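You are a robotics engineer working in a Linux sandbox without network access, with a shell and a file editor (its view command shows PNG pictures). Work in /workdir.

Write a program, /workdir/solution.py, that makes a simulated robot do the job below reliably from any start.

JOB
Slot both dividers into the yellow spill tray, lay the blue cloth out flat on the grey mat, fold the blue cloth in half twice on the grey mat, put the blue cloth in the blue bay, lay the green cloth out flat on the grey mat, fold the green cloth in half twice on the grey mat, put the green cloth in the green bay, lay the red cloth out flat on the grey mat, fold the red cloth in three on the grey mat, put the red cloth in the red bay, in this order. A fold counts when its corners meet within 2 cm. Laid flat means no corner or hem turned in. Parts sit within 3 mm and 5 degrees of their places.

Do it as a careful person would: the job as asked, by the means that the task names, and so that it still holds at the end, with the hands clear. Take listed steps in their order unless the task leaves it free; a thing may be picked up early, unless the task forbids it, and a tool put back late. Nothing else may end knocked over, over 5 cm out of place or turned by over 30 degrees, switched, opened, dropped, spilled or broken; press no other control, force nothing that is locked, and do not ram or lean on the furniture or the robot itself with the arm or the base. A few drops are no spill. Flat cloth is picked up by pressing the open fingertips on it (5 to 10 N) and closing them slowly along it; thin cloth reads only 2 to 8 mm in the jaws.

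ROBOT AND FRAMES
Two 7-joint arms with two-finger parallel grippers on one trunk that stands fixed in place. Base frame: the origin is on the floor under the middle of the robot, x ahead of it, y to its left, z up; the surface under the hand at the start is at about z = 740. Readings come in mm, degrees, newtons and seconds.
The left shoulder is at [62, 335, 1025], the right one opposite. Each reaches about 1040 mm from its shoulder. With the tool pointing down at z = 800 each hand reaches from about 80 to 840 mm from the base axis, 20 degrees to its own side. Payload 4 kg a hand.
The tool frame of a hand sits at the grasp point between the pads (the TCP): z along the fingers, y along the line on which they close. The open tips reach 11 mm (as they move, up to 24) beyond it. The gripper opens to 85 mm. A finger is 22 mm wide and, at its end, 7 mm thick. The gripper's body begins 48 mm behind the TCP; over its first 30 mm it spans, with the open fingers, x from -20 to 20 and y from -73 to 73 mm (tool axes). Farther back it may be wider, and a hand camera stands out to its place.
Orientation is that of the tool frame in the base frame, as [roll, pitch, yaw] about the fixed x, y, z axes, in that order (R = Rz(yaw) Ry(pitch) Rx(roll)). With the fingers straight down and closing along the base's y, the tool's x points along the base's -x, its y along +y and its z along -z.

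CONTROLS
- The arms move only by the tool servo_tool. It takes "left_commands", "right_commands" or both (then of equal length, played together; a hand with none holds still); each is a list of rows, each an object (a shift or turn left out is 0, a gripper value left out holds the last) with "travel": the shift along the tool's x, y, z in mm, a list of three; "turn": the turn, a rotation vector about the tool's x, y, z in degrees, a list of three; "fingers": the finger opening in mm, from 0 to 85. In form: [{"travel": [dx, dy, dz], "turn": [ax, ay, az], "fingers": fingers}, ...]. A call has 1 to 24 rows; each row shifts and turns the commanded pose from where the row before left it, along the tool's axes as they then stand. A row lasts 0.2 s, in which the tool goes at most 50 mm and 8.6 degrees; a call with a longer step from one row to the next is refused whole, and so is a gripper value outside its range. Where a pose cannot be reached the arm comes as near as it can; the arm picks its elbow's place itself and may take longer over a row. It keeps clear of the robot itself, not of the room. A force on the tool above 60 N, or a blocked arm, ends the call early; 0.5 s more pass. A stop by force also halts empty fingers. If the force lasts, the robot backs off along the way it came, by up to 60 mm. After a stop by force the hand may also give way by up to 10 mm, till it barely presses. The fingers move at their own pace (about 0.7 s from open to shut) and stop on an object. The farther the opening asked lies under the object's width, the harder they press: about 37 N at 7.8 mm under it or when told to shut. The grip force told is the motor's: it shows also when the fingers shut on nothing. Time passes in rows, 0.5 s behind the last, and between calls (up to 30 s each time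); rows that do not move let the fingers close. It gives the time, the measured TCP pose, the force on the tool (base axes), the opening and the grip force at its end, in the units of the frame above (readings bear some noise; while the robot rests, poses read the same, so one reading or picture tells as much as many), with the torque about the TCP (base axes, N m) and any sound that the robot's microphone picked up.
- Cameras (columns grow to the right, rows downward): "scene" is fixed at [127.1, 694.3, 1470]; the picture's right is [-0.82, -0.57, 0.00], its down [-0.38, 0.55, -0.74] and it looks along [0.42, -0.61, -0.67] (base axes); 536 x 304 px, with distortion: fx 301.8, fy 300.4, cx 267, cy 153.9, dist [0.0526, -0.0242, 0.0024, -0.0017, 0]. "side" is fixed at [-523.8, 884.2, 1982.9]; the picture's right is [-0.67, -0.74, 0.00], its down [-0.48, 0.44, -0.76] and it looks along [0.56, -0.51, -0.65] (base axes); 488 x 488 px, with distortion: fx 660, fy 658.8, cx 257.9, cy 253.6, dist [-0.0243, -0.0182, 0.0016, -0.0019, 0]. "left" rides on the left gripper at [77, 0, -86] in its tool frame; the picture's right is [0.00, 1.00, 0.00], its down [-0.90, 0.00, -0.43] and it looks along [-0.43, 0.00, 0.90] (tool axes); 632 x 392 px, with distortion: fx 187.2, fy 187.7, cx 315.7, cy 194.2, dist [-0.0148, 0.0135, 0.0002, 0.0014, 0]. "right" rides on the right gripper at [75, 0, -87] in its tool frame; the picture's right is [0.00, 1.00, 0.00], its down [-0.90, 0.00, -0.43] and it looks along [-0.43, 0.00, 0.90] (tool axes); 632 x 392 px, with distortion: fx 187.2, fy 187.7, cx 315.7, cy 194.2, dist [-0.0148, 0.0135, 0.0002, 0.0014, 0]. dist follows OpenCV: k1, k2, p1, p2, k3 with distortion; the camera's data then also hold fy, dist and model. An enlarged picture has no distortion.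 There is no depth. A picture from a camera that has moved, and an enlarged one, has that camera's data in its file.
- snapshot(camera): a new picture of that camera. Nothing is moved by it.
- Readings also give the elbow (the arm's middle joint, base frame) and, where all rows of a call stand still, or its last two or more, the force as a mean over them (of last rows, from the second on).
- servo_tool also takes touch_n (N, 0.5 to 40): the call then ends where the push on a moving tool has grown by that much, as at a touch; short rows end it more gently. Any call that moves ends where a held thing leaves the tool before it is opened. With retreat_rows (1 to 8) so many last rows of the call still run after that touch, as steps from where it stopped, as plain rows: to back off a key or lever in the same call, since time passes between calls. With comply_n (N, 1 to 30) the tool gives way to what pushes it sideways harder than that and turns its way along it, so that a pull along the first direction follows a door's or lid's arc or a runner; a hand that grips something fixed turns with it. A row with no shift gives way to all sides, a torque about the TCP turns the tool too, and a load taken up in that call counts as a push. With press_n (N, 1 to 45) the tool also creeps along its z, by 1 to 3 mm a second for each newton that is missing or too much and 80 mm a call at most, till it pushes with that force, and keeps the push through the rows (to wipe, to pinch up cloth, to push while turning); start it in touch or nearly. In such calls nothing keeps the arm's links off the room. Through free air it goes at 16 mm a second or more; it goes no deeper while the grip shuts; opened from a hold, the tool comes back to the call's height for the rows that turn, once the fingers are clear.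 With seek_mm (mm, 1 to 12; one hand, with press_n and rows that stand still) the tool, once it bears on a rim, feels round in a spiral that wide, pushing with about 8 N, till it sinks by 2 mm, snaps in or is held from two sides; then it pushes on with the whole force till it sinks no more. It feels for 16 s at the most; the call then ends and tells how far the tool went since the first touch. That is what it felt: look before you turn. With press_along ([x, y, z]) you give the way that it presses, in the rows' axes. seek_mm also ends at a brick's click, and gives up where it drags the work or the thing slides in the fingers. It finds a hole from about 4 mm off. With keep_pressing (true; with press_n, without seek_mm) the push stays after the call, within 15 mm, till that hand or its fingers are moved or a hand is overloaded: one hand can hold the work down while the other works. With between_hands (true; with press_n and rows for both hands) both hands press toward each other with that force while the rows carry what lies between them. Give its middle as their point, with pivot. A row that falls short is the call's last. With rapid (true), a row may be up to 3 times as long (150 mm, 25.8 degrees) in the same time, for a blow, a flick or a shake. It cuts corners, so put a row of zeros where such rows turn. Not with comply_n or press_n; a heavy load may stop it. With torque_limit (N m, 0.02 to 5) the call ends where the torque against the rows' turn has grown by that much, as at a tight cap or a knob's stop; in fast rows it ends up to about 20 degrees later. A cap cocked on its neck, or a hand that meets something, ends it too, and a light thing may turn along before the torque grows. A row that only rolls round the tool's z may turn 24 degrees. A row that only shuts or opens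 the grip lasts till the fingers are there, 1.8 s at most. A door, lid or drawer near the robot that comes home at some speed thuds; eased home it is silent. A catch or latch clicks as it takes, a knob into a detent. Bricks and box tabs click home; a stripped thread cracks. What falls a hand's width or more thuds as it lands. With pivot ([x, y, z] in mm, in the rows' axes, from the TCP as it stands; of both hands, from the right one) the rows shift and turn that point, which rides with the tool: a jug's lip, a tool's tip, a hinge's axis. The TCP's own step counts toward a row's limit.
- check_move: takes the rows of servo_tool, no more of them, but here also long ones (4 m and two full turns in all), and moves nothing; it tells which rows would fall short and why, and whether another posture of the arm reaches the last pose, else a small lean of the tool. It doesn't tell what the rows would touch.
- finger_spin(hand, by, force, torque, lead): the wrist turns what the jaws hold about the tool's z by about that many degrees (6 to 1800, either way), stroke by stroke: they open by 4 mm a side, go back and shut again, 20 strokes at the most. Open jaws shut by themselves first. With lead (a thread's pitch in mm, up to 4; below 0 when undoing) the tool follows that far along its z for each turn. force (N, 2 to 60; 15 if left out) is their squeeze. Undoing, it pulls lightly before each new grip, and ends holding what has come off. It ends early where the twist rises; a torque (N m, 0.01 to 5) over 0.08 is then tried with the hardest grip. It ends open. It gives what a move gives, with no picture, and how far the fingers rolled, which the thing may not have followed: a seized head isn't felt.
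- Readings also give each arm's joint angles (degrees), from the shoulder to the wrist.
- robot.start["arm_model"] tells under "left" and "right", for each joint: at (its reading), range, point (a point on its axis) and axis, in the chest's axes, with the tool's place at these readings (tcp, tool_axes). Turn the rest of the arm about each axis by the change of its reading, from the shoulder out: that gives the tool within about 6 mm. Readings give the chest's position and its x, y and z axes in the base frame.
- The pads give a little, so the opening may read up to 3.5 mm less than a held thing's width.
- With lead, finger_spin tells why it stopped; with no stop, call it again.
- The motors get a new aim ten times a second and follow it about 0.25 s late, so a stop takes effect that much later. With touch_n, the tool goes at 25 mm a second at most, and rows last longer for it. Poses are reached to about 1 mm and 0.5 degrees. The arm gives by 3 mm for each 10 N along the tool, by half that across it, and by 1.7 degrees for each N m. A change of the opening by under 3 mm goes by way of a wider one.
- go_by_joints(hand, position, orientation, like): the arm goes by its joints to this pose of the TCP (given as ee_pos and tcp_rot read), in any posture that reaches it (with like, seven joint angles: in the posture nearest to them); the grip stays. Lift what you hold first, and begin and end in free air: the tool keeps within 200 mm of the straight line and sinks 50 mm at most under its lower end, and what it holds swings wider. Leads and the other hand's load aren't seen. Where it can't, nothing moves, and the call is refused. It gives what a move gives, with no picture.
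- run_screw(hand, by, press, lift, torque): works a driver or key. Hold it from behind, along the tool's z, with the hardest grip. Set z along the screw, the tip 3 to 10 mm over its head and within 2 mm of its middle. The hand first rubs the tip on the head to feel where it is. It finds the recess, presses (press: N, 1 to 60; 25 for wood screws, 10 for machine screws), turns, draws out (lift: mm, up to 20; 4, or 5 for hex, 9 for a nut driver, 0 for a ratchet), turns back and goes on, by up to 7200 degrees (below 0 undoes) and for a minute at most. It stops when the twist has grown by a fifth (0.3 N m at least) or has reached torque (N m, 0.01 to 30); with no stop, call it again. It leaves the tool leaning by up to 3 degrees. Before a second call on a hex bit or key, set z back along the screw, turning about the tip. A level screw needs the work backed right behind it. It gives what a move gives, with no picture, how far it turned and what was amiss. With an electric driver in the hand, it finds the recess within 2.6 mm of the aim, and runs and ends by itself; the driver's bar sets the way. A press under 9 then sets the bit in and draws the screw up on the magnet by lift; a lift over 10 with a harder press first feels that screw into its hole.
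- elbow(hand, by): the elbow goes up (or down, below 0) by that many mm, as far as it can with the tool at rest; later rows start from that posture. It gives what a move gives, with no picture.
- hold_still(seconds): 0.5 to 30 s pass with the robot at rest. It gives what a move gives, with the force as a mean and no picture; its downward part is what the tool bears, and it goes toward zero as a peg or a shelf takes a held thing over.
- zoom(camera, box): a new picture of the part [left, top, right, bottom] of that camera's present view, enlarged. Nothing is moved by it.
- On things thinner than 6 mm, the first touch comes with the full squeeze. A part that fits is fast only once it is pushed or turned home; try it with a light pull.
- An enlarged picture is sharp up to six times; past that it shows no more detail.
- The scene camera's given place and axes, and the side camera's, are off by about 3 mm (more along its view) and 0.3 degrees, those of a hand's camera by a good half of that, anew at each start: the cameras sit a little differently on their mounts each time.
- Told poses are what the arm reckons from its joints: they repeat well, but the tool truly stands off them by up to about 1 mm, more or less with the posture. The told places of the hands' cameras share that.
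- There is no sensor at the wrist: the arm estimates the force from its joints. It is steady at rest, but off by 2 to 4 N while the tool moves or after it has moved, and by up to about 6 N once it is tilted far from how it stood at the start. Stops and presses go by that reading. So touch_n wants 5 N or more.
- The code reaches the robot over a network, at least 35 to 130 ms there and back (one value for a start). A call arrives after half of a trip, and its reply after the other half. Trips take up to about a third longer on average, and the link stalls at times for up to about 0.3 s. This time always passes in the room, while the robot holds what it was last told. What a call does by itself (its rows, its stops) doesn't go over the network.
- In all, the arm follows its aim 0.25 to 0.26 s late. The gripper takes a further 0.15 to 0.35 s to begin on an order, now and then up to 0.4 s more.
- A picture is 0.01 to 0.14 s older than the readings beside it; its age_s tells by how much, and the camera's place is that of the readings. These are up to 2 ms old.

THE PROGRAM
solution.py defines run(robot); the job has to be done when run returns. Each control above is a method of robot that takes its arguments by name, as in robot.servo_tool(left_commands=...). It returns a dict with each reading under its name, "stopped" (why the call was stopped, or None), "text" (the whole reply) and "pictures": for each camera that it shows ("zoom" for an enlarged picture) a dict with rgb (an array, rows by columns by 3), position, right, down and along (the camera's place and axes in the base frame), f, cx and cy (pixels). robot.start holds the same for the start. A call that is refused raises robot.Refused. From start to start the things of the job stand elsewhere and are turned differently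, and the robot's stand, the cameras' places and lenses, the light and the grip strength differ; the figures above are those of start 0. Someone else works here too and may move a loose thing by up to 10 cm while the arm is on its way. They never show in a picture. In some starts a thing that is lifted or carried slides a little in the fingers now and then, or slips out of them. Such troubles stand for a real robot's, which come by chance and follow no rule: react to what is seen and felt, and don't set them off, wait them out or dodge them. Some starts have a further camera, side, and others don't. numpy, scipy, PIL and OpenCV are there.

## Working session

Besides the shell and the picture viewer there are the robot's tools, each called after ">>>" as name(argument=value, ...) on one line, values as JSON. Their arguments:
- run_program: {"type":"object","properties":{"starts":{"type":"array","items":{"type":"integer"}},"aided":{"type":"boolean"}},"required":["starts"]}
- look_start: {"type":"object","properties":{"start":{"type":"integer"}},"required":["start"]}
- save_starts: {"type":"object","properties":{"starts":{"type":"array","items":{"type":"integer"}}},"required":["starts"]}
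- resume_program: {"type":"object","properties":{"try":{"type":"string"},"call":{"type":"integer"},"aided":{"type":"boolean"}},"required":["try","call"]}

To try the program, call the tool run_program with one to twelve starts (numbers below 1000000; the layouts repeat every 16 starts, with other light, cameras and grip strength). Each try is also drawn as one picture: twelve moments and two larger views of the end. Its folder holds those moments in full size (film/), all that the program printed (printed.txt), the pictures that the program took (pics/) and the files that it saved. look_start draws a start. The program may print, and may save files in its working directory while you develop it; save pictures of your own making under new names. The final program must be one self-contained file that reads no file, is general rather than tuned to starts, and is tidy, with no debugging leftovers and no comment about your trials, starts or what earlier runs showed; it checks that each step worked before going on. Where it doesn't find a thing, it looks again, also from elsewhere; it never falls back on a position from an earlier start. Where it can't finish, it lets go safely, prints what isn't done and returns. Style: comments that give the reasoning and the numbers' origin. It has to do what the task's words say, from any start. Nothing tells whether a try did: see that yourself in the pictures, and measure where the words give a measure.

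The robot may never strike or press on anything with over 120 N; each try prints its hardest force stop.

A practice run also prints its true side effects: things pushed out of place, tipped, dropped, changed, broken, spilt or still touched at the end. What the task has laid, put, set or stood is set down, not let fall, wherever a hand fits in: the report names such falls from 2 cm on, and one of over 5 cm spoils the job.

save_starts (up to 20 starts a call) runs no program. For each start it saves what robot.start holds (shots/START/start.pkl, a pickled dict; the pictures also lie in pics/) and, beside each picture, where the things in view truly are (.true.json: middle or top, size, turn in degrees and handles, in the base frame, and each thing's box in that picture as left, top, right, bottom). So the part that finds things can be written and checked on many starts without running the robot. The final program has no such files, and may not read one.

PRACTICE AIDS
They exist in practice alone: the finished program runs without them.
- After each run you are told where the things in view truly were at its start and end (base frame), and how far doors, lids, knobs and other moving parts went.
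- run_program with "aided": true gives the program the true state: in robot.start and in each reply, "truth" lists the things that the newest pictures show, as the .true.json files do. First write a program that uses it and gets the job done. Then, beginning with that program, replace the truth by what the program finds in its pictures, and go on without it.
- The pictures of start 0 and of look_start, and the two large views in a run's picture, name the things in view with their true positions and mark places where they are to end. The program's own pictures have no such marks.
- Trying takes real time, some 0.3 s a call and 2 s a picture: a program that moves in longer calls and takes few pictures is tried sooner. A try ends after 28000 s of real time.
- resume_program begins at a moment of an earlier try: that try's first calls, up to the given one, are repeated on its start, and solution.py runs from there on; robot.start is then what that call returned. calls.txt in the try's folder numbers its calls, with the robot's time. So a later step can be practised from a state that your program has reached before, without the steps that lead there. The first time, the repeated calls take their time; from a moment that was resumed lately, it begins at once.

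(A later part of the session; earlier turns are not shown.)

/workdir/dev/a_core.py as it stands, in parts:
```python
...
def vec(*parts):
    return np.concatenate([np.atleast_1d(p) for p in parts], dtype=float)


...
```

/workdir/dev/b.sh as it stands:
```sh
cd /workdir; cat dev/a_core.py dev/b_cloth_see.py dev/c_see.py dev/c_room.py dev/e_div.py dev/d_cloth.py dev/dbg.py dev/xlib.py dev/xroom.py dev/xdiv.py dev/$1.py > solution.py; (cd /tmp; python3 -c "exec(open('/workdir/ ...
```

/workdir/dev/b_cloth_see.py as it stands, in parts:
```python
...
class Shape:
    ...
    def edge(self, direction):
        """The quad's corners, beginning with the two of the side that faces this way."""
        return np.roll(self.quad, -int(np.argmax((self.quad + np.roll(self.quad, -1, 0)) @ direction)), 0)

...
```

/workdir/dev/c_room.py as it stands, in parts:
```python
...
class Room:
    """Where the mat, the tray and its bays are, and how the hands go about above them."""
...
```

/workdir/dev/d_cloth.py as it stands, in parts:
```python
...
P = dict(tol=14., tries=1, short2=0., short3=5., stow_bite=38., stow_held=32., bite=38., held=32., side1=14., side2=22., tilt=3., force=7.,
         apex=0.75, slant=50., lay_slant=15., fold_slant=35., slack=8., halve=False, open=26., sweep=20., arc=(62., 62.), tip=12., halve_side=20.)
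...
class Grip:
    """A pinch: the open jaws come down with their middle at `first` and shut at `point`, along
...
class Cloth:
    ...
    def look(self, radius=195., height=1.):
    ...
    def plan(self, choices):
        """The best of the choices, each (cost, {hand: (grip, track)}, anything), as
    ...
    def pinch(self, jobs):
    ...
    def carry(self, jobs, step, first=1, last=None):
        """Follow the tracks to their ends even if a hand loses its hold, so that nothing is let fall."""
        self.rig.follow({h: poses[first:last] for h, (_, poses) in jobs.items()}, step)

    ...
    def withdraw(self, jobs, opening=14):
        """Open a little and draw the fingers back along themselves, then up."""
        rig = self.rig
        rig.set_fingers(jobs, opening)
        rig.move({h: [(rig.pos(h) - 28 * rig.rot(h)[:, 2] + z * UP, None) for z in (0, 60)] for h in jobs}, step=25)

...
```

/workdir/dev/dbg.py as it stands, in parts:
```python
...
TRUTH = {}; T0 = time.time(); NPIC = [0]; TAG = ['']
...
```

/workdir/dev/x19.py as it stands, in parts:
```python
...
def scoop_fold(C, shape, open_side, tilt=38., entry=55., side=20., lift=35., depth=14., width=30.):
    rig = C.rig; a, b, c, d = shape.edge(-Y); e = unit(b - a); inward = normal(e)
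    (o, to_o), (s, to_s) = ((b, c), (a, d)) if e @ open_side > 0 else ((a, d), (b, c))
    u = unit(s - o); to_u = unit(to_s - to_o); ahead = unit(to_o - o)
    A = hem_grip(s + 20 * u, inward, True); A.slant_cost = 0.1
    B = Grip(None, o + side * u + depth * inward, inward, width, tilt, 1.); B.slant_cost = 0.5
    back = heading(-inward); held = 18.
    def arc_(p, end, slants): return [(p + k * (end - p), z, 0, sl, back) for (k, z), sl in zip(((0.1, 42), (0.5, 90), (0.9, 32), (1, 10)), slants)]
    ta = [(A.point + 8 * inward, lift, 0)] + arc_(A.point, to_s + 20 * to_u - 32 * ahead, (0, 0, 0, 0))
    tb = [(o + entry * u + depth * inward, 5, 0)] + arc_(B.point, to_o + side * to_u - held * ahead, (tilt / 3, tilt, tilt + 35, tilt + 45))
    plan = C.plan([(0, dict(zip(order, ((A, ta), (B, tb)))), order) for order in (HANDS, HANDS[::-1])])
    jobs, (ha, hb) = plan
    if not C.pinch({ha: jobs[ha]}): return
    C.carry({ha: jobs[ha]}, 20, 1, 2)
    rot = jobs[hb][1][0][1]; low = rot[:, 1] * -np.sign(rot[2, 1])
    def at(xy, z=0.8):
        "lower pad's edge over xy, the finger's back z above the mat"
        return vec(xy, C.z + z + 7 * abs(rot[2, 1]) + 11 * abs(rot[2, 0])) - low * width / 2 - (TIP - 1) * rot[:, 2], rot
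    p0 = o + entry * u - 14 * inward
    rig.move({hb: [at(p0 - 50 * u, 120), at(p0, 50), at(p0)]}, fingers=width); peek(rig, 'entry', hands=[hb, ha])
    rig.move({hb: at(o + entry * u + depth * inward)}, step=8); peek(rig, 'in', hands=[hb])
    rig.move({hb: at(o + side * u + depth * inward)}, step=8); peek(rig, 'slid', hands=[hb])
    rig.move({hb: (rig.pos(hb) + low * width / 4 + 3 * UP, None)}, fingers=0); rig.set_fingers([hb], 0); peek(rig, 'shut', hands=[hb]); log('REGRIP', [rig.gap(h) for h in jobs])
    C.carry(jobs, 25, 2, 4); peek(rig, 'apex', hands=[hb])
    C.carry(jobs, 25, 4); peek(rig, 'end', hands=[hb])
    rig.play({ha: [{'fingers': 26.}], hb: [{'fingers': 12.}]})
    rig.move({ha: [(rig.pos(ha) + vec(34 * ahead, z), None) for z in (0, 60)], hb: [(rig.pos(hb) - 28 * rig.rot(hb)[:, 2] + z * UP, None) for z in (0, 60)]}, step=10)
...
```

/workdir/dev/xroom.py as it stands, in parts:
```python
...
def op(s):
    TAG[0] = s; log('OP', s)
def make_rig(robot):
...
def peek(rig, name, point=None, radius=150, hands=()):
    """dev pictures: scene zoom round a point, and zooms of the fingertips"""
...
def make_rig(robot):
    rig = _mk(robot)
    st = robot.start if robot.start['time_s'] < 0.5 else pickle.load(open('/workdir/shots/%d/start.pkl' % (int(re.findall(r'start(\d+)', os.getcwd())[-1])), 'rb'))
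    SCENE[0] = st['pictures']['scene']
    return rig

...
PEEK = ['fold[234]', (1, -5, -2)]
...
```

```bash
cd /workdir; sed -n 185,215p dev/d_cloth.py; cat dev/xroom.py dev/xlib.py dev/dbg.py; cat dev/c_room.py
```

```text
        rig.set_fingers(jobs, opening)
        rig.move({h: [(rig.pos(h) - 28 * rig.rot(h)[:, 2] + z * UP, None) for z in (0, 60)] for h in jobs}, step=25)

    # -- laying out

    def drag_out(self, grip):
        """Lift the cloth by a corner till it hangs free, and trail it across the mat."""
        x, choices = np.clip(self.mat[0], 400, 450), []
        for turned, (hand, side) in itertools.product((0, 30, -30, 60, -60), (('left', 1), ('right', -1))):
            grip_ = pleat(grip.point, along(heading(grip.inward) + turned))
            swing = wrap(90 - heading(grip_.inward), 180)
            path = ((330, norm(self.size)), (30, 90), (-100, 8)) if side > 0 else ((-150, norm(self.size) + 10), (90, 100), (220, 8))
            track = [(grip.point, 150, 0)] + [(vec(x, self.mat[1] + y), z, swing) for y, z in path]
            choices.append((abs(turned) / 2 + 40 * (side < 0), {hand: (grip_, track)}, -side * Y))
        plan = self.plan(choices)
        if plan and self.pinch(plan[0]):
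            self.carry(plan[0], 45)
            self.withdraw(plan[0], 36)
            self.place, self.ahead = self.mat + 60 * Y, plan[1]
        return plan is not None

    def stretch(self, jobs, most):
        """Move the hands apart till the cloth is taut between them. Returns their spacing."""
        rig = self.rig
        a, b = ((rig.pos(h) + TIP * rig.rot(h)[:, 2])[:2] for h in jobs)
        out = dict(zip(jobs, (unit(a - b), unit(b - a))))
        # The force reads up to 4 N off while the arm moves.
        rig.move({h: (rig.pos(h) + vec(out[h], 0) * (most - norm(a - b)) / 2, None) for h in jobs}, step=4, touch_n=6)
        a, b = ((rig.pos(h) + TIP * rig.rot(h)[:, 2])[:2] for h in jobs)
        return norm(a - b) - P['slack']

def state(c, shape=None):
    K = tc(c); log('STATE', TRUTH[c + ' cloth']['lies_open'], TRUTH[c + ' cloth']['top_z'], 'edges', np.linalg.norm(K - np.roll(K, 1, 0), axis=1).round(), 'diag', round(norm(K[0] - K[2])), round(norm(K[1] - K[3])), K.astype(int).tolist())
    if shape: log('SEEN', round(shape.area), shape.sides.round(), shape.missing.round(), shape.quad.round().astype(int).tolist(), 'EXT', shape.extent(X).round())
def op(s):
    TAG[0] = s; log('OP', s)
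def make_rig(robot):
    dev_start(robot)
    if robot.start['time_s'] < 0.5: return Rig(robot)
    class S: pass
    s = S(); s.start = pickle.load(open('/workdir/shots/%d/start.pkl' % int(re.findall(r'start(\d+)', os.getcwd())[-1]), 'rb'))
    rig = Rig(s); rig.robot, rig.reply = robot, robot.start
    for f in glob.glob('/workdir/shots/%d/pics/*.true.json' % int(re.findall(r'start(\d+)', os.getcwd())[-1])):
        for t in json.load(open(f))['things']: TRUTH.setdefault(t['name'], t)
    return rig
def variant():
    n = 0
    while True:
        try: os.close(os.open('/tmp/var%d' % n, os.O_CREAT | os.O_EXCL)); return n
        except FileExistsError: n += 1

SIZES = CLOTHS
def hook(cls, name, before=None, after=None):
    f = getattr(cls, name)
    def g(self, *a, **k):
        if before: before(self, *a, **k)
        r = f(self, *a, **k)
        if after: after(self, r, *a, **k)
        return r
    setattr(cls, name, g)
hook(Cloth, 'look', after=lambda s, r, *a, **k: state(s.colour, r))
hook(Cloth, 'plan', after=lambda s, r, *a: log('PLAN', r and [(h, round(np.degrees(np.arccos(min(-p[0][1][2, 2], 1))))) for h, (g, p) in r[0].items()], r and [round(np.degrees(np.arccos(min(-p[-1][1][2, 2], 1)))) for h, (g, p) in r[0].items()]))
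hook(Cloth, 'lay', before=lambda s, g, d, hem: op('lay%d%s' % (d, 'W' if hem else '')))
hook(Cloth, 'drag_out', before=lambda s, *a: op('single'))
hook(Cloth, 'halve', before=lambda s, a: op('fold1'))
hook(Cloth, 'fold', before=lambda s, a, b, c, d, layers, *r: op('fold%d' % layers))
hook(Cloth, 'deliver', before=lambda s, *a: op('stow'))
hook(Cloth, 'seen_in_bay', after=lambda s, r: (state(s.colour, r), log('BAY', (tc(s.colour)[:, :2] - TRUTH[s.colour + ' bay']['top'][:2]).astype(int).tolist(), true('spill tray'))))
hook(Cloth, 'carry', after=lambda s, r, jobs, *a: intool(s.rig, s.colour, list(jobs)))

def peek(rig, name, point=None, radius=150, hands=()):
    """dev pictures: scene zoom round a point, and zooms of the fingertips"""
    old = TAG[0]; TAG[0] = name
    if point is not None:
        cam = SCENE[0]; uv = project(cam, np.vstack([ring(point, radius, point[2] - 40), ring(point, radius * .6, point[2] + 60)]))
        c = (uv.min(0) + uv.max(0)) / 2; hh = max(np.ptp(uv[:, 1]) / 2, np.ptp(uv[:, 0]) / 2 / 1.76); half = vec(hh * 1.76, hh)
        c = np.clip(c, half, vec(cam['rgb'].shape[1::-1]) - half)
        rig.call('zoom', camera='scene', box=np.round(vec(c - half, c + half)).astype(int).tolist())
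    for h in hands:
        p = rig.pos(h) + 20 * rig.rot(h)[:, 2]
        rig.close_up(h, np.array([p + 55 * s * a for s in (1, -1) for a in rig.rot(h).T[:2]]))
    TAG[0] = old
SCENE = [None]
_mk = make_rig
def make_rig(robot):
    rig = _mk(robot)
    st = robot.start if robot.start['time_s'] < 0.5 else pickle.load(open('/workdir/shots/%d/start.pkl' % (int(re.findall(r'start(\d+)', os.getcwd())[-1])), 'rb'))
    SCENE[0] = st['pictures']['scene']
    return rig

def profile(rig, room, point, toward, hand='left', radius=75, elev=22, dist=190, tag='prof'):
    """dev: low view looking along the heading `toward`; fingers below the view"""
    for el in (elev, elev + 8, elev + 16, elev + 24):
        d = vec(np.cos(np.radians(el)) * along(toward), -np.sin(np.radians(el)))
        for up in (0, 10, 20):
            rot = hand_down(toward + 180, 90 - el - 25 + up, toward) if up < 100 else None
            pos = point - dist * d - rot @ rig.mount[hand]['position']
            if rig.reaches(hand, pos, rot) and pos[2] > 775:
                rig.move({hand: [(pos + 80 * UP, rot), (pos, rot)]}, fingers=85)
                old = TAG[0]; TAG[0] = tag
                rig.close_up(hand, np.array([point + s * vec(radius * normal(along(toward)), 15) for s in (1, -1)])); TAG[0] = old
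                rig.move({hand: (pos + 100 * UP, None)})
                return
    log('no profile')
def side_pose(rig, hand, point, toward, el=28, dist=300):
    for e in (el, el + 8, el + 16, el + 24):
        d = vec(np.cos(np.radians(e)) * along(toward), -np.sin(np.radians(e)))
        for up in (5, -5, -15):
            for flip in (0, 180):
                rot = hand_down(toward + flip, 90 - e + (up if flip == 0 else -25 - up), toward)
                pos = point - dist * d - rot @ rig.mount[hand]['position']
                if rig.reaches(hand, pos, rot) and pos[2] > 790: return pos, rot
    raise Trouble('no side pose')
def shot(rig, hand, point, radius, tag):
    old = TAG[0]; TAG[0] = tag
    rig.close_up(hand, np.vstack([ring(point, radius, 741), point + 60 * UP])); TAG[0] = old

CUR = ['blue']
_call2 = Rig.call
def call3(self, control, **kw):
    r = _call2(self, control, **kw)
    if control == 'servo_tool' and CUR[0] and CUR[0] + ' cloth' in TRUTH: log('   K', tc(CUR[0]).astype(int).tolist())
    return r
Rig.call = call3
def profiles(rig, room, s, views, tag):
    """dev: low views of the lying cloth from the left/right"""
    for hand, toward in views:
        pts = s.outline; edge = pts[(pts @ along(toward)).argmin()]
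        point = vec(s.centre + along(toward) * ((edge - s.centre) @ along(toward)), 748)
        try: pose = side_pose(rig, hand, point, toward, el=22, dist=280)
        except Trouble: continue
        room.travel({hand: (pose[0] + 60 * UP, pose[1])}, {hand: 85}); rig.move({hand: pose})
        old = TAG[0]; TAG[0] = tag; r = np.ptp(pts @ normal(along(toward))) / 2 + 8
        rig.close_up(hand, np.array([point + k * vec(r * normal(along(toward)), 15) for k in (1, -1)])); TAG[0] = old
        rig.move({hand: (pose[0] + 100 * UP, None)})
PEEK = ['fold[234]', (1, -5, -2)]
def _pk(s, r, jobs, *a):
    if len(a) > 1 and a[1] == -4: log('REGRIP', [s.rig.gap(h) for h in jobs])
    if re.match(PEEK[0], TAG[0]) and len(a) > 1 and a[1] in PEEK[1]: peek(s.rig, 'ph%d' % a[1], hands=list(jobs))
hook(Cloth, 'carry', after=_pk)
hook(Cloth, 'stretch', after=lambda s, r, jobs, most: log('STRETCH', round(r), round(most), [round(norm(s.rig.force(h))) for h in jobs]))
hook(Cloth, 'pinch', after=lambda s, r, jobs: log('PINCH', [s.rig.gap(h) for h in jobs] if r else 'miss', [round(np.linalg.norm(K0[0][:, :2] - g.point, axis=1).min()) for g, _ in jobs.values()], [int(np.linalg.norm(K0[0][:, :2] - g.point, axis=1).argmin()) for g, _ in jobs.values()]), before=lambda s, jobs: K0.__setitem__(0, tc(s.colour)))
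K0 = [None]; LIMIT = [1e9]
def _lim(s, *a):
    if s.rig.reply['time_s'] > LIMIT[0]: raise Trouble('time')
hook(Cloth, 'offers', before=_lim)
hook(Cloth, 'plan', before=lambda s, *a: K0.append(time.process_time()), after=lambda s, *a: (time.process_time() - K0[-1] > 1) and log('SLOWPLAN', time.process_time() - K0[-1]))
def grasp_pose(rig, h, xy, closing, z, prefer=None):
    out = rig.outward(h, xy)
    prefer = out if prefer is None else prefer
    side = prefer + wrap(closing + 90 - prefer, 180)
    for lean in (0, 6, 12, 18, 24, 30):
        rot = hand_down(side, lean, out)
        pos = vec(xy, z) - 24 * rot[:, 2]
        if rig.reaches(h, pos, rot): return pos, rot
    raise Trouble('reach')
def pinch(rig, spec, width=40, force=7, prefer={}, z=741, lean=None):
    G = {h: grasp_pose(rig, h, xy, c, z, prefer.get(h)) for h, (xy, c) in spec.items()}
    if lean:
        G = {h: (p + 24 * r[:, 2] - 24 * (tipped(*lean) @ r)[:, 2] + [0, 0, 11 * np.sin(np.radians(abs(lean[0])))], tipped(*lean) @ r) for h, (p, r) in G.items()}
    rig.move({h: [(vec(p[:2], max(830, min(rig.pos(h)[2], 880))), r), (p + [0, 0, 2], r)] for h, (p, r) in G.items()}, fingers=width)
    rig.set_fingers(spec, *[width] * 6, press_n=force)
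    rig.play({h: [{'fingers': 0., 'travel': [0, 0, .01]}] + [{'travel': [0, 0, .01]}] * 4 for h in spec}, press_n=force)
def look(rig, c, X, half=190, h='left'):
    o = 'right' if h == 'left' else 'left'
    rig.move({h: rig.view_pose(h, X, 400, 0), o: (vec(X[0], X[1] - 280 * (1 if o == 'right' else -1), 930), hand_down(0))}, fingers=85)
    p = rig.close_up(h, ring(X, half, 741)); K = tc(c); log(c, K.tolist(), TRUTH[c + ' cloth']['lies_open'], TRUTH[c + ' cloth']['top_z'], 'edges', np.linalg.norm(K - np.roll(K, 1, 0), axis=1))
    return p
def intool(rig, c, hs):
    K = tc(c)
    log('   corner in tool', *['%s %s' % (h, rig.rot(h).T @ (K[np.argmin(np.linalg.norm(K - rig.pos(h), axis=1))] - rig.pos(h))) for h in hs])
def startno(): return int(re.findall(r'\d+', os.getcwd())[-1])

# ======== DEV ONLY
import pickle, time, os, re, traceback, glob, json
np.set_printoptions(precision=1, suppress=True, linewidth=200)
TRUTH = {}; T0 = time.time(); NPIC = [0]; TAG = ['']
LOG = open('log.txt', 'w')
def log(*a):
    print('%4.0f' % (time.time() - T0), *a, file=LOG, flush=True)
_call = Rig.call
def call(self, control, **kw):
    r = _call(self, control, **kw)
    self.n = getattr(self, 'n', 0) + 1
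    for t in r.get('truth') or []: TRUTH[t['name']] = t
    ex = [l for l in r['text'].split('\n') if not l.startswith(('left_', 'right_', 'chest', 'time_s', 'taken', 'stops so')) and 'joints allow' not in l and 'of its own' not in l and 'hardest press' not in l]
    if control in ('zoom', 'snapshot'):
        pic = list(r['pictures'].values())[0]
        pickle.dump(dict(pic=pic, truth=r.get('truth'), tag=TAG[0], reply={k: v for k, v in self.reply.items() if k not in ('pictures', 'text', 'truth')}), open('p%03d.pkl' % self.n, 'wb'))
        log('#%d' % self.n, control, kw['camera'], TAG[0])
    else:
        hs = [h for h in HANDS if h + '_commands' in kw or kw.get('hand') == h]
        log('#%d' % self.n, 't=%.1f' % r['time_s'], {k: v for k, v in kw.items() if 'commands' not in k and k not in ('position', 'orientation', 'like')} or '', *['%s p=%s F=%s gap=%s q=%s' % (h[0].upper(), self.pos(h), self.force(h), self.gap(h), np.round(r[h + '_joint angles']).astype(int)) for h in hs], ('!! ' + ' | '.join(ex)) if ex else '')
    return r
Rig.call = call
def dev_start(robot):
    if 'arm_model' not in robot.start:
        log('resumed', list(robot.start))
    for t in robot.start.get('truth') or []: TRUTH[t['name']] = t
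    log(os.getcwd())
def tc(c): return np.array(TRUTH[c + ' cloth']['own_corners'], float)


# ---------------------------------------------------------------- the workplace

class Room:
    """Where the mat, the tray and its bays are, and how the hands go about above them."""

    def __init__(self, rig):
        self.rig = rig
        self.mat = self.tray = None
        self.labels = {}

    # -- going about

    def park(self, hand):
        """Beside the mat, out of the other hand's way and view."""
        middle = 0 if self.mat is None else self.mat[1]
        return vec(420, middle + (340 if hand == 'left' else -380), TABLE + 220), hand_down(0)

    def travel(self, poses, fingers=None):
        """Go to the poses through free air; a hand with none is parked."""
        rig = self.rig
        poses = {h: poses.get(h) or self.park(h) for h in HANDS}
        ways = {h: [pose] for h, pose in poses.items()}
        # Hands that are close together part before they turn, and turn before they come together.
        for end in ({h: (rig.pos(h), rig.rot(h)) for h in HANDS}, poses):
            between = (end['left'][0] - end['right'][0])[:2]
            if norm(between) < 200:
                for h, side in zip(HANDS, (1, -1)):
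                    pos, rot = end[h]
                    places = [pos + vec(side * (a * unit(between) + b * Y), 20) for a, b in ((50, 50), (25, 70), (0, 70), (0, 0))]
                    ways[h].insert(-1, (next((p for p in places if rig.reaches(h, p, rot)), pos), rot))
        return rig.move(ways, fingers=fingers)

    def present(self, hand, pose):
        """Bring the hand's camera to a view. The elbows wander as the arms work, and are put back up here."""
        poses = {h: pose if h == hand else self.park(h) for h in HANDS}
        self.travel(poses)
        for h in HANDS:
            if abs(self.rig.reply[h + '_joint angles'][2]) > 25:
                self.rig.reset_posture(h, *poses[h])

    def approach(self, poses, fingers):
        """Come down on the poses from above. Tells whether the hands got there."""
        rig = self.rig
        self.travel({h: (vec(pos[:2], max(pos[2], TABLE + 96)), rot) for h, (pos, rot) in poses.items()}, fingers)
        if any(norm((rig.pos(h) - pos)[:2]) > 8 for h, (pos, _) in poses.items()):
            return False
        rig.move(poses)
        return all(norm((rig.pos(h) - pos)[:2]) < 8 for h, (pos, _) in poses.items())

    # -- looking about

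    def search(self, spot, near):
        """What spot(picture) finds in the wide views over the table, beginning at `near`; one by one."""
        views = [vec(x, y) for x in (420, 600, 790) for y in (-250, 230)]
        for point in [vec(near)] + sorted(views, key=lambda p: norm(p - near)):
            hand = 'left' if point[1] > -60 else 'right'
            try:
                self.present(hand, self.rig.view_pose(hand, vec(point, TABLE), 450, 0))
            except Trouble:
                continue
            found = spot(self.rig.wide_view(hand))
            if found is not None:
                yield found

    def view_mat(self, place, side):
        self.present('left', self.rig.view_pose('left', vec(place[:2], MAT_TOP), 400, side))
        return spot_mat(self.rig.close_up('left', ring(place, 215, MAT_TOP)))

    def find_mat(self):
        """Two opposite views give the mat's true place, and so the error of the camera that is to measure the cloths."""
        rig = self.rig
        for place in self.search(spot_mat, vec(self.tray[0], self.tray[1] + TRAY[1])):
            first, second = (self.view_mat(place, rig.outward('left', place) + side) for side in (-90, 90))
            if first is not None and second is not None and norm(first - second) < 20:
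                self.mat = (first + second)[:2] / 2
                rig.trim['left'] = rig.rot('left').T @ (vec(self.mat, MAT_TOP) - second)
                return
        raise Trouble('the mat is not to be seen')

    def view_tray(self, place, side):
        """A picture of the whole tray from above, and the tray's place by it (None if it isn't there)."""
        rig = self.rig
        self.present('right', rig.view_pose('right', vec(place[:2], RIM), 360, side))
        pic = rig.close_up('right', block(place, vec(TRAY + 24, 0), RIM))
        guess = spot_tray(pic)
        place, share = fit_tray(pic, place if guess is None else guess)
        return pic, place[:3] if share > 0.7 else None

    def find_tray(self):
        """The camera sits a mm or two off its told place, which cancels between two opposite views.
        Returns the last picture and the tray's place as that shows it."""
        known = [] if self.tray is None else [self.tray]
        for place in itertools.chain(known, self.search(spot_tray, known[0][:2] if known else vec(450, -250))):
            first = self.view_tray(place, -90)[1]
            if first is not None:
                pic, second = self.view_tray(first, 90)
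                if second is not None and norm(first - second) < 12:
                    self.tray = (first + second) / 2
                    return pic, second
        raise Trouble('the tray is not to be seen')

    def read_labels(self, pic, seen):
        """Each bay has a label of its colour in its middle."""
        plan = Plan(pic, seen[:2] - TRAY / 2, seen[:2] + TRAY / 2, FLOOR, 1.)
        for colour in CLOTHS:
            points = largest_patch(plan, ndimage.binary_fill_holes(plan.map(colour_strength(pic['rgb'], colour)) > 0.42), 1000)
            if points is None:
                raise Trouble('the %s bay is not to be seen' % colour)
            self.labels[colour] = (points.mean(0) - seen[:2]) @ turn_about(UP, seen[2])[:2, :2]

    def in_tray(self, offset, tray=None):
        tray = self.tray if tray is None else tray
        return tray[:2] + turn_about(UP, tray[2])[:2, :2] @ offset

    def over_tray(self, xy):
        return (np.abs((xy - self.tray[:2]) @ turn_about(UP, self.tray[2])[:2, :2]) < TRAY / 2 + 4).all(-1)

    def survey(self):
        for h in HANDS:
            self.rig.reset_posture(h, *self.park(h))
        self.read_labels(*self.find_tray())
        self.find_mat()
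```

```bash
cd /workdir; cat runs/035_start9/log.txt | cut -c1-260; cat runs/035_start9/printed.txt; ls runs/035_start9; sed -n 70,82p runs/034_start9/calls.txt | cut -c1-200
```

```text
 550 /workdir/runs/035_start9
 550 OP begin blue
 552 #1 t=177.9  L p=[ 394.9  109.4 1052.9] F=[ 2.4 -2.  -0.2] gap=14.0 q=[ 46  13  16  91  -4  77 -30] R p=[ 419.7 -269.7  959.7] F=[ 1.  -0.5  0.4] gap=13.6 q=[ 27  14  22 109  -6  59  -3] 
 552    K [[476, 240, 742], [472, 236, 757], [472, -17, 759], [477, -6, 742]]
 553 #2 zoom left begin blue
 553 STATE 0.5 761.0 edges [246.  16. 253.  21.] diag 258 243 [[476, 240, 742], [472, 236, 757], [472, -17, 759], [477, -6, 742]]
 553 SEEN 33155 [257. 128. 263. 128.] [2. 1. 8. 4.] [[352, 238], [354, -19], [482, -22], [480, 240]] EXT [266. 132.]
 553 OP fold4
 553 PLAN [('right', 32), ('left', 38)] [32, 45]
 561 #3 t=184.2  L p=[420.5 450.  960.7] F=[ 2.2 -3.2 -0.3] gap=14.0 q=[  6  16  32 106 -10  60  29] R p=[322.   -3.6 836.3] F=[-0.5 -0.4  1.1] gap=46.5 q=[ 78  30   7 128  70  28  40] 
 561    K [[476, 240, 742], [472, 236, 757], [472, -17, 759], [477, -6, 742]]
 562 #4 t=185.3  R p=[321.6  -4.1 768.3] F=[ 1.5 -0.7  3.5] gap=46.5 q=[ 82  42  13 129  94  22  11] 
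 562    K [[476, 240, 742], [472, 236, 757], [472, -17, 759], [477, -6, 742]]
 565 #5 t=187.5 {'press_n': 7.0} R p=[323.1  -4.2 766.5] F=[-2.3  0.2  7.2] gap=46.9 q=[ 82  42  13 129  95  21  11] 
 565    K [[476, 240, 742], [472, 236, 757], [472, -17, 759], [477, -6, 742]]
 569 #6 t=190.4 {'press_n': 7.0} R p=[323.7  16.8 767.4] F=[-0.8 -4.6  5.6] gap=0.0 q=[ 82  43  12 125  86  22  20] 
 569    K [[476, 240, 742], [472, 236, 757], [472, -17, 759], [477, -6, 742]]
 572 #7 t=192.2  R p=[323.6  17.6 768.2] F=[1.4 0.2 4. ] gap=29.7 q=[ 82  42  12 125  86  22  20] 
 572    K [[476, 240, 742], [472, 236, 757], [472, -17, 759], [477, -6, 742]]
 573 #8 t=193.2  R p=[322.7  18.  835.9] F=[ 1.3 -0.6  2.5] gap=30.1 q=[ 74  32   1 124  68  32  42] 
 573    K [[476, 240, 742], [472, 236, 757], [472, -17, 759], [477, -6, 742]]
 573 PINCH miss [142] [2]
 580 #9 t=198.6  L p=[ 385.5  107.5 1055.2] F=[ 2.5 -1.2  0.4] gap=14.0 q=[ 44  12  12  91  -2  77 -32] R p=[ 421.7 -269.9  959.6] F=[ 0.4 -0.6  2.3] gap=30.1 q=[ 25  14  19 109  -6  59  -3] 
 580    K [[476, 240, 742], [472, 236, 757], [472, -17, 759], [477, -6, 742]]
 582 #10 zoom left fold4
 582 STATE 0.5 761.0 edges [246.  16. 253.  21.] diag 258 243 [[476, 240, 742], [472, 236, 757], [472, -17, 759], [477, -6, 742]]
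 582 SEEN 32825 [256. 128. 261. 128.] [2. 1. 8. 4.] [[353, 238], [355, -18], [483, -22], [481, 240]] EXT [264. 131.]
 588 #11 t=202.5  L p=[417.2 386.2 888.3] F=[-0.9 -1.7 -0.9] gap=85.0 q=[-11  38  36 108 -47  80 -19] R p=[ 420.5 -268.9  960.1] F=[-0.9  0.7 -1.7] gap=30.1 q=[ 25  14  19 109  -5  59  -4] 
 588    K [[476, 240, 742], [472, 236, 757], [472, -17, 759], [477, -6, 742]]
 589 #12 t=203.4  L p=[417.5 386.1 828.7] F=[-1.2 -1.4 -2.4] gap=85.0 q=[-12  45  34 110 -52  75 -12] 
 589    K [[476, 240, 742], [472, 236, 757], [472, -17, 759], [477, -6, 742]]
 591 #13 zoom left side
 593 #14 t=204.8  L p=[417.6 385.2 928.9] F=[-1.6 -2.9 -1.5] gap=85.0 q=[ -9  33  38 105 -44  84 -24] 
 593    K [[476, 240, 742], [472, 236, 757], [472, -17, 759], [477, -6, 742]]
calls.txt
film
film.png
log.txt
p002.pkl
p010.pkl
p013.pkl
pics
printed.txt
solution.py
70 158.8 s servo_tool
71 161.0 s servo_tool
72 166.6 s servo_tool
73 171.2 s servo_tool
74 172.4 s servo_tool
75 173.9 s servo_tool
76 177.1 s servo_tool
77 177.1 s zoom
78 183.3 s servo_tool
79 184.1 s servo_tool
80 185.2 s servo_tool
81 187.3 s servo_tool
82 190.3 s servo_tool
```

```bash
cd /workdir; sed -i 's/hem_grip(s + 20 \* u, inward, True)/hem_grip(s - 20 * u, inward, True)/; s/to_s + 20 \* to_u/to_s - 20 * to_u/' dev/x19.py; bash dev/b.sh x19
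```

```text
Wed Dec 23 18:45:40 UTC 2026
```

>>> resume_program(try="034_start9", call=77, aided=true)

```text
start 9: the program ran to its end; ended at 228 s after 31 calls; force stops 0; side effects: none; picture: runs/036_start9/film.png
truly, at the start (base frame, mm): long divider middle [811.0, -153.0, 760.0], turned -128.0 degrees; short divider middle [691.0, -164.0, 765.0], turned -94.0 degrees; blue cloth middle [404.0, 391.0, 756.0], its own corners [[366.0, 468.0, 741.0], [356.0, 356.0, 741.0], [481.0, 275.0, 745.0], [495.0, 463.0, 741.0]], 41% lying open; grey mat top [425.0, 110.0, 741.0], turned -90.0 degrees; blue bay top [369.0, -172.0, 744.0], turned -90.0 degrees; green cloth middle [737.0, 438.0, 753.0], its own corners [[755.0, 484.0, 741.0], [806.0, 422.0, 742.0], [733.0, 502.0, 758.0], [650.0, 500.0, 741.0]], 25% lying open; green bay top [540.0, -172.0, 744.0], turned -90.0 degrees; red cloth middle [704.0, 178.0, 758.0], its own corners [[666.0, 199.0, 741.0], [727.0, 85.0, 742.0], [679.0, 218.0, 764.0], [662.0, 293.0, 741.0]], 24% lying open; red bay top [455.0, -324.0, 744.0], turned -90.0 degrees; spill tray middle [455.0, -240.0, 757.0], turned -90.0 degrees; divider stand middle [713.0, -166.0, 748.0], turned -94.0 degrees
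truly, at the end (base frame, mm): long divider middle [811.0, -153.0, 760.0], turned -128.0 degrees; short divider middle [691.0, -164.0, 765.0], turned -94.0 degrees; blue cloth middle [410.0, 175.0, 747.0], its own corners [[476.0, 240.0, 742.0], [473.0, 239.0, 754.0], [460.0, 258.0, 755.0], [366.0, 99.0, 742.0]], 28% lying open; grey mat top [425.0, 110.0, 741.0], turned -90.0 degrees; blue bay top [369.0, -172.0, 744.0], turned -90.0 degrees; green cloth middle [737.0, 438.0, 753.0], its own corners [[755.0, 484.0, 741.0], [806.0, 422.0, 742.0], [733.0, 502.0, 758.0], [650.0, 500.0, 741.0]], 25% lying open; green bay top [540.0, -172.0, 744.0], turned -90.0 degrees; red cloth middle [704.0, 178.0, 758.0], its own corners [[666.0, 199.0, 741.0], [727.0, 85.0, 742.0], [679.0, 218.0, 764.0], [662.0, 293.0, 741.0]], 24% lying open; red bay top [455.0, -324.0, 744.0], turned -90.0 degrees; spill tray middle [455.0, -240.0, 757.0], turned -90.0 degrees; divider stand middle [713.0, -166.0, 748.0], turned -94.0 degrees
```

```bash
cd /workdir; cat runs/036_start9/log.txt | cut -c1-220; cat runs/036_start9/printed.txt; RAW=1 python3 dev/show.py 3 520 runs/036_start9/p*.pkl
```

```text
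   1 /workdir/runs/036_start9
   1 OP begin blue
   2 #1 t=177.9  L p=[ 394.   109.7 1053.3] F=[ 2.5 -2.3  0. ] gap=14.0 q=[ 46  13  16  91  -4  77 -30] R p=[ 419.9 -269.5  959.8] F=[ 1.  -0.5  0.4] gap=13.6 q=[ 27  14  22 109  -6  59  -3] 
   2    K [[476, 240, 742], [472, 236, 757], [472, -17, 759], [477, -6, 742]]
   3 #2 zoom left begin blue
   3 STATE 0.5 761.0 edges [246.  16. 253.  21.] diag 258 243 [[476, 240, 742], [472, 236, 757], [472, -17, 759], [477, -6, 742]]
   3 SEEN 33152 [257. 129. 263. 128.] [2. 1. 8. 4.] [[352, 238], [353, -19], [482, -22], [480, 240]] EXT [266. 132.]
   3 OP fold4
   4 PLAN [('right', 32), ('left', 39)] [32, 46]
   9 #3 t=184.3  L p=[420.3 450.3 957.7] F=[ 1.9 -1.8 -0.1] gap=14.0 q=[  6  16  32 107 -10  60  30] R p=[362.3  -4.9 835.7] F=[ 0.1 -0.1  1.8] gap=46.5 q=[ 75  31  11 125  70  24  46] 
   9    K [[476, 240, 742], [472, 236, 757], [472, -17, 759], [477, -6, 742]]
  11 #4 t=185.5  R p=[360.6  -5.9 769. ] F=[0.1 0.4 4. ] gap=46.5 q=[ 79  42  18 127 100  17  12] 
  11    K [[476, 240, 742], [472, 236, 757], [472, -17, 759], [477, -6, 742]]
  17 #5 t=187.7 {'press_n': 7.0} R p=[362.2  -5.8 766.5] F=[-1.1 -0.1  6.4] gap=46.9 q=[ 79  43  18 127 100  17  12] 
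  17    K [[476, 240, 742], [472, 236, 757], [472, -17, 759], [477, -6, 742]]
  27 #6 t=190.7 {'press_n': 7.0} R p=[362.6  15.3 768.3] F=[-0.1 -4.7  8. ] gap=2.8 q=[ 81  44  18 123  87  17  24] 
  27    K [[476, 240, 742], [473, 235, 757], [458, -19, 748], [464, -15, 742]]
  27 PINCH [2.8] [104] [2]
  31 #7 t=191.7  R p=[361.2  27.3 800.7] F=[ 2.4 -0.8  2.5] gap=2.8 q=[ 77  38  13 121  74  21  40] 
  31    K [[476, 240, 742], [472, 235, 757], [445, -14, 747], [457, -13, 742]]
  31    corner in tool right [-45.1 -42.8  88. ]
  44 #8 t=195.0  L p=[478.4 -29.7 895.4] F=[3.8 1.1 0.8] gap=30.1 q=[ 54  71  24  24   0 118 -41] !! left hand out of reach, approached as far as the arm can: row 11 (row 11: joint 6 at its end (1 is at the shoulder); sh
  44    K [[476, 240, 742], [472, 235, 757], [445, -14, 747], [457, -13, 742]]
  45 #9 zoom left entry
  46 #10 zoom right entry
  65 #11 t=199.9  L p=[430.9  -9.2 774.9] F=[2.5 0.1 5.5] gap=30.1 q=[ 56  69  10  50   8  94 -53] 
  65    K [[476, 240, 742], [473, 235, 757], [442, -13, 742], [457, -13, 742]]
  67 #12 zoom left in
  73 #13 t=201.5  L p=[464.4 -10.8 773.6] F=[-0.3  0.1  4.5] gap=30.1 q=[ 53  74  11  40   9 100 -50] 
  73    K [[476, 240, 742], [472, 235, 757], [455, -11, 742], [458, -10, 742]]
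  74 #14 zoom left slid
  78 #15 t=202.9  L p=[465.  -16.  771.5] F=[ 3.2 -0.2  2.6] gap=0.0 q=[ 53  75  11  38   9 101 -50] 
  78    K [[476, 240, 742], [472, 235, 757], [452, -15, 748], [457, -12, 742]]
  81 #16 t=203.8  L p=[464.9 -16.  771.5] F=[3.8 0.  2.5] gap=0.0 q=[ 53  75  11  38   9 101 -50] 
  81    K [[476, 240, 742], [472, 235, 757], [452, -15, 748], [457, -12, 742]]
  82 #17 zoom left shut
  82 REGRIP [2.4, 0.0]
  90 #18 t=205.8  L p=[464.5 106.9 856.9] F=[ 1.8 -0.7 -0.6] gap=0.0 q=[ 25  37  -2  92  -3  58 -23] R p=[360.4 111.6 857.8] F=[ 2.1 -0.9 -0.1] gap=2.4 q=[ 72  37  -1 103  52  40  64] 
  90    K [[476, 240, 742], [472, 236, 757], [370, 55, 758], [381, 42, 742]]
  90    corner in tool right [ 41.8 -61.1  88.2] left [-78.4  54.1 111. ]
  91 #19 zoom left apex
  99 #20 t=207.9  L p=[463.8 239.  774.3] F=[ 0.3 -1.1 -2.6] gap=0.0 q=[-32  57 -26 101 -25  49  38] R p=[359.3 206.1 777.7] F=[0.5 0.8 2.2] gap=2.4 q=[74 53 -2 86 52 42 62] 
  99    K [[476, 240, 742], [473, 237, 754], [385, 143, 809], [372, 86, 742]]
  99    corner in tool right [-41.4 -60.7 -14.9] left [ 11.3 -13.1  14.2]
 101 #21 zoom left end
 105 #22 t=209.3  L p=[464.4 238.7 774.1] F=[-0.7 -1.4 -1.6] gap=11.9 q=[-32  57 -26 101 -25  49  38] R p=[359.3 206.1 777.5] F=[0.7 0.3 2. ] gap=25.5 q=[74 53 -2 86 52 42 62] 
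 105    K [[476, 241, 742], [476, 237, 748], [400, 116, 770], [372, 86, 742]]
 111 #23 t=212.1  L p=[468.3 258.3 854.3] F=[ 0.  -1.3 -2.9] gap=11.9 q=[-34  48 -26  99 -25  60  34] R p=[359.7 240.4 837.6] F=[ 0.9 -0.7  3.6] gap=25.5 q=[74 51 -5 76 46 52 72] 
 111    K [[476, 240, 742], [473, 239, 754], [460, 258, 755], [366, 99, 742]]
 116 #24 t=217.4  L p=[ 391.1  115.9 1046.3] F=[ 2.8 -0.4  0.3] gap=11.9 q=[ 13  14 -23  92   4  75 -36] R p=[ 415.  -250.9  956.7] F=[ 1.7 -0.3  1.7] gap=25.5 q=[ 32  13  23 111  -6  56   1] 
 116    K [[476, 240, 742], [473, 239, 754], [460, 258, 755], [366, 99, 742]]
 117 #25 t=218.2  L p=[ 385.5  106.9 1053.9] F=[ 0.9 -0.3 -1.1] gap=11.9 q=[ 16  14 -24  91   6  77 -40] R p=[ 420.  -269.8  962.2] F=[ 0.4 -0.9  2. ] gap=25.5 q=[ 30  14  25 109  -7  59  -2] 
 117    K [[476, 240, 742], [473, 239, 754], [460, 258, 755], [366, 99, 742]]
 118 #26 t=220.2 {'hand': 'right'} R p=[ 420.4 -270.   959.9] F=[1.9 0.1 1.3] gap=25.5 q=[  9  13   0 108   0  58  -9] 
 119 #27 zoom left fold4
 120 STATE 0.28 766.0 edges [179.  12.  23. 185.] diag 27 177 [[476, 240, 742], [473, 239, 754], [460, 258, 755], [366, 99, 742]]
 120 SEEN 18424 [147. 138. 136. 137.] [ 9. 19.  2. 14.] [[341, 237], [350, 90], [482, 126], [475, 263]] EXT [158. 139.]
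 124 #28 t=224.5  L p=[410.8 408.4 889.6] F=[ 0.2 -0.6  0.3] gap=85.0 q=[-35  34   4 105 -33  70 -32] R p=[ 420.2 -270.   959.8] F=[ 1.8 -0.8  2.8] gap=25.5 q=[  9  14   0 108   0  58  -9] 
 124    K [[476, 240, 742], [473, 239, 754], [460, 258, 755], [366, 99, 742]]
 126 #29 t=226.2  L p=[411.2 407.  829.8] F=[ 1.  -2.1 -2.3] gap=85.0 q=[-35  41   3 107 -35  63 -27] 
 126    K [[476, 240, 742], [473, 239, 754], [460, 258, 755], [366, 99, 742]]
 126 #30 zoom left side
 128 #31 t=227.6  L p=[412.2 407.6 929. ] F=[ 0.1 -1.3 -1.7] gap=85.0 q=[-34  30   5 103 -32  76 -35] 
 128    K [[476, 240, 742], [473, 239, 754], [460, 258, 755], [366, 99, 742]]
```

View /tmp/m.png

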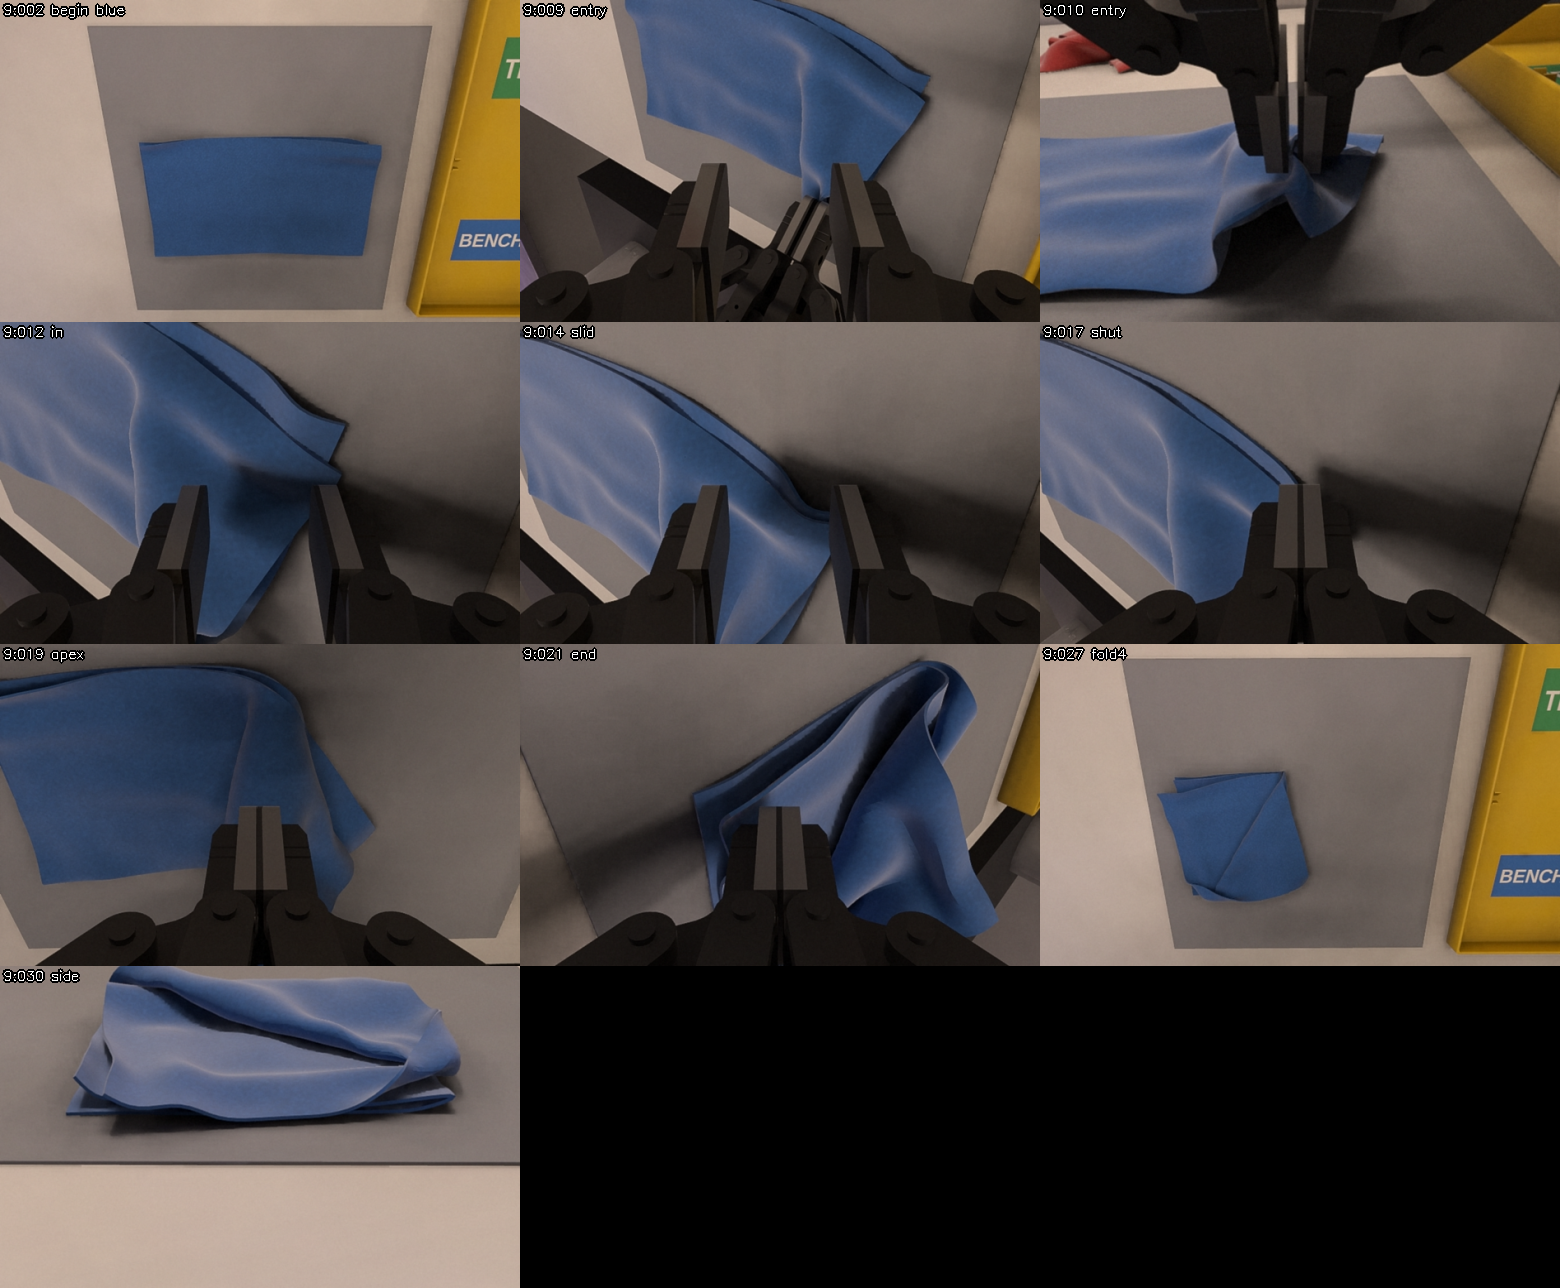

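```bash
cd /workdir; cat > dev/x20.py <<'EOF'
def quick_room(rig):
    room = Room(rig); room.mat = vec(TRUTH['grey mat']['top'][:2]); room.tray = vec(room.mat + (30, -350), 0)
    room.labels = {'blue': vec(-85, 67), 'green': vec(85, 67), 'red': vec(0, -83)}
    return room
def run(robot):
    rig = make_rig(robot); room = quick_room(rig); C = Cloth(rig, room, 'blue'); C.place = room.mat; PEEK[0] = 'none'
    op('begin blue'); s = C.look(170, 3)
    a, b, c, d = s.edge(X); m = (a + b) / 2
    for inset, width, force, dy in ((14, 42, 7, 0), (14, 60, 12, 0)):
        P['force'] = force
        g = Grip(m - inset * X, m - inset * X, Y, width, lean_cost=5)
        jobs, _ = C.plan([(0, {'left': (g, [(g.point, 70, 0), (g.point, 3, 0)])}, None)])
        op('test'); C.pinch(jobs); peek(rig, 'shut', hands=['left'])
        C.carry(jobs, 25, 1, 2); peek(rig, 'up', point=vec(m, 770), hands=['left'])
        C.carry(jobs, 25, 2); C.withdraw(jobs, 60); s = C.look(170, 3)
EOF
bash dev/b.sh x20
```

```text
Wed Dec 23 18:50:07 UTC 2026
```

>>> resume_program(try="034_start9", call=77, aided=true)

```text
start 9: the program ran to its end; ended at 228 s after 28 calls; force stops 0; side effects: none; picture: runs/037_start9/film.png
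truly, at the start (base frame, mm): long divider middle [811.0, -153.0, 760.0], turned -128.0 degrees; short divider middle [691.0, -164.0, 765.0], turned -94.0 degrees; blue cloth middle [404.0, 391.0, 756.0], its own corners [[366.0, 468.0, 741.0], [356.0, 356.0, 741.0], [481.0, 275.0, 745.0], [495.0, 463.0, 741.0]], 41% lying open; grey mat top [425.0, 110.0, 741.0], turned -90.0 degrees; blue bay top [369.0, -172.0, 744.0], turned -90.0 degrees; green cloth middle [737.0, 438.0, 753.0], its own corners [[755.0, 484.0, 741.0], [806.0, 422.0, 742.0], [733.0, 502.0, 758.0], [650.0, 500.0, 741.0]], 25% lying open; green bay top [540.0, -172.0, 744.0], turned -90.0 degrees; red cloth middle [704.0, 178.0, 758.0], its own corners [[666.0, 199.0, 741.0], [727.0, 85.0, 742.0], [679.0, 218.0, 764.0], [662.0, 293.0, 741.0]], 24% lying open; red bay top [455.0, -324.0, 744.0], turned -90.0 degrees; spill tray middle [455.0, -240.0, 757.0], turned -90.0 degrees; divider stand middle [713.0, -166.0, 748.0], turned -94.0 degrees
truly, at the end (base frame, mm): long divider middle [811.0, -153.0, 760.0], turned -128.0 degrees; short divider middle [691.0, -164.0, 765.0], turned -94.0 degrees; blue cloth middle [432.0, 106.0, 750.0], its own corners [[476.0, 239.0, 742.0], [487.0, 104.0, 747.0], [484.0, 54.0, 743.0], [477.0, -6.0, 742.0]], 41% lying open; grey mat top [425.0, 110.0, 741.0], turned -90.0 degrees; blue bay top [369.0, -172.0, 744.0], turned -90.0 degrees; green cloth middle [737.0, 438.0, 753.0], its own corners [[755.0, 484.0, 741.0], [806.0, 422.0, 742.0], [733.0, 502.0, 758.0], [650.0, 500.0, 741.0]], 25% lying open; green bay top [540.0, -172.0, 744.0], turned -90.0 degrees; red cloth middle [704.0, 178.0, 758.0], its own corners [[666.0, 199.0, 741.0], [727.0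, 85.0, 742.0], [679.0, 218.0, 764.0], [662.0, 293.0, 741.0]], 24% lying open; red bay top [455.0, -324.0, 744.0], turned -90.0 degrees; spill tray middle [455.0, -240.0, 757.0], turned -90.0 degrees; divider stand middle [713.0, -166.0, 748.0], turned -94.0 degrees
```

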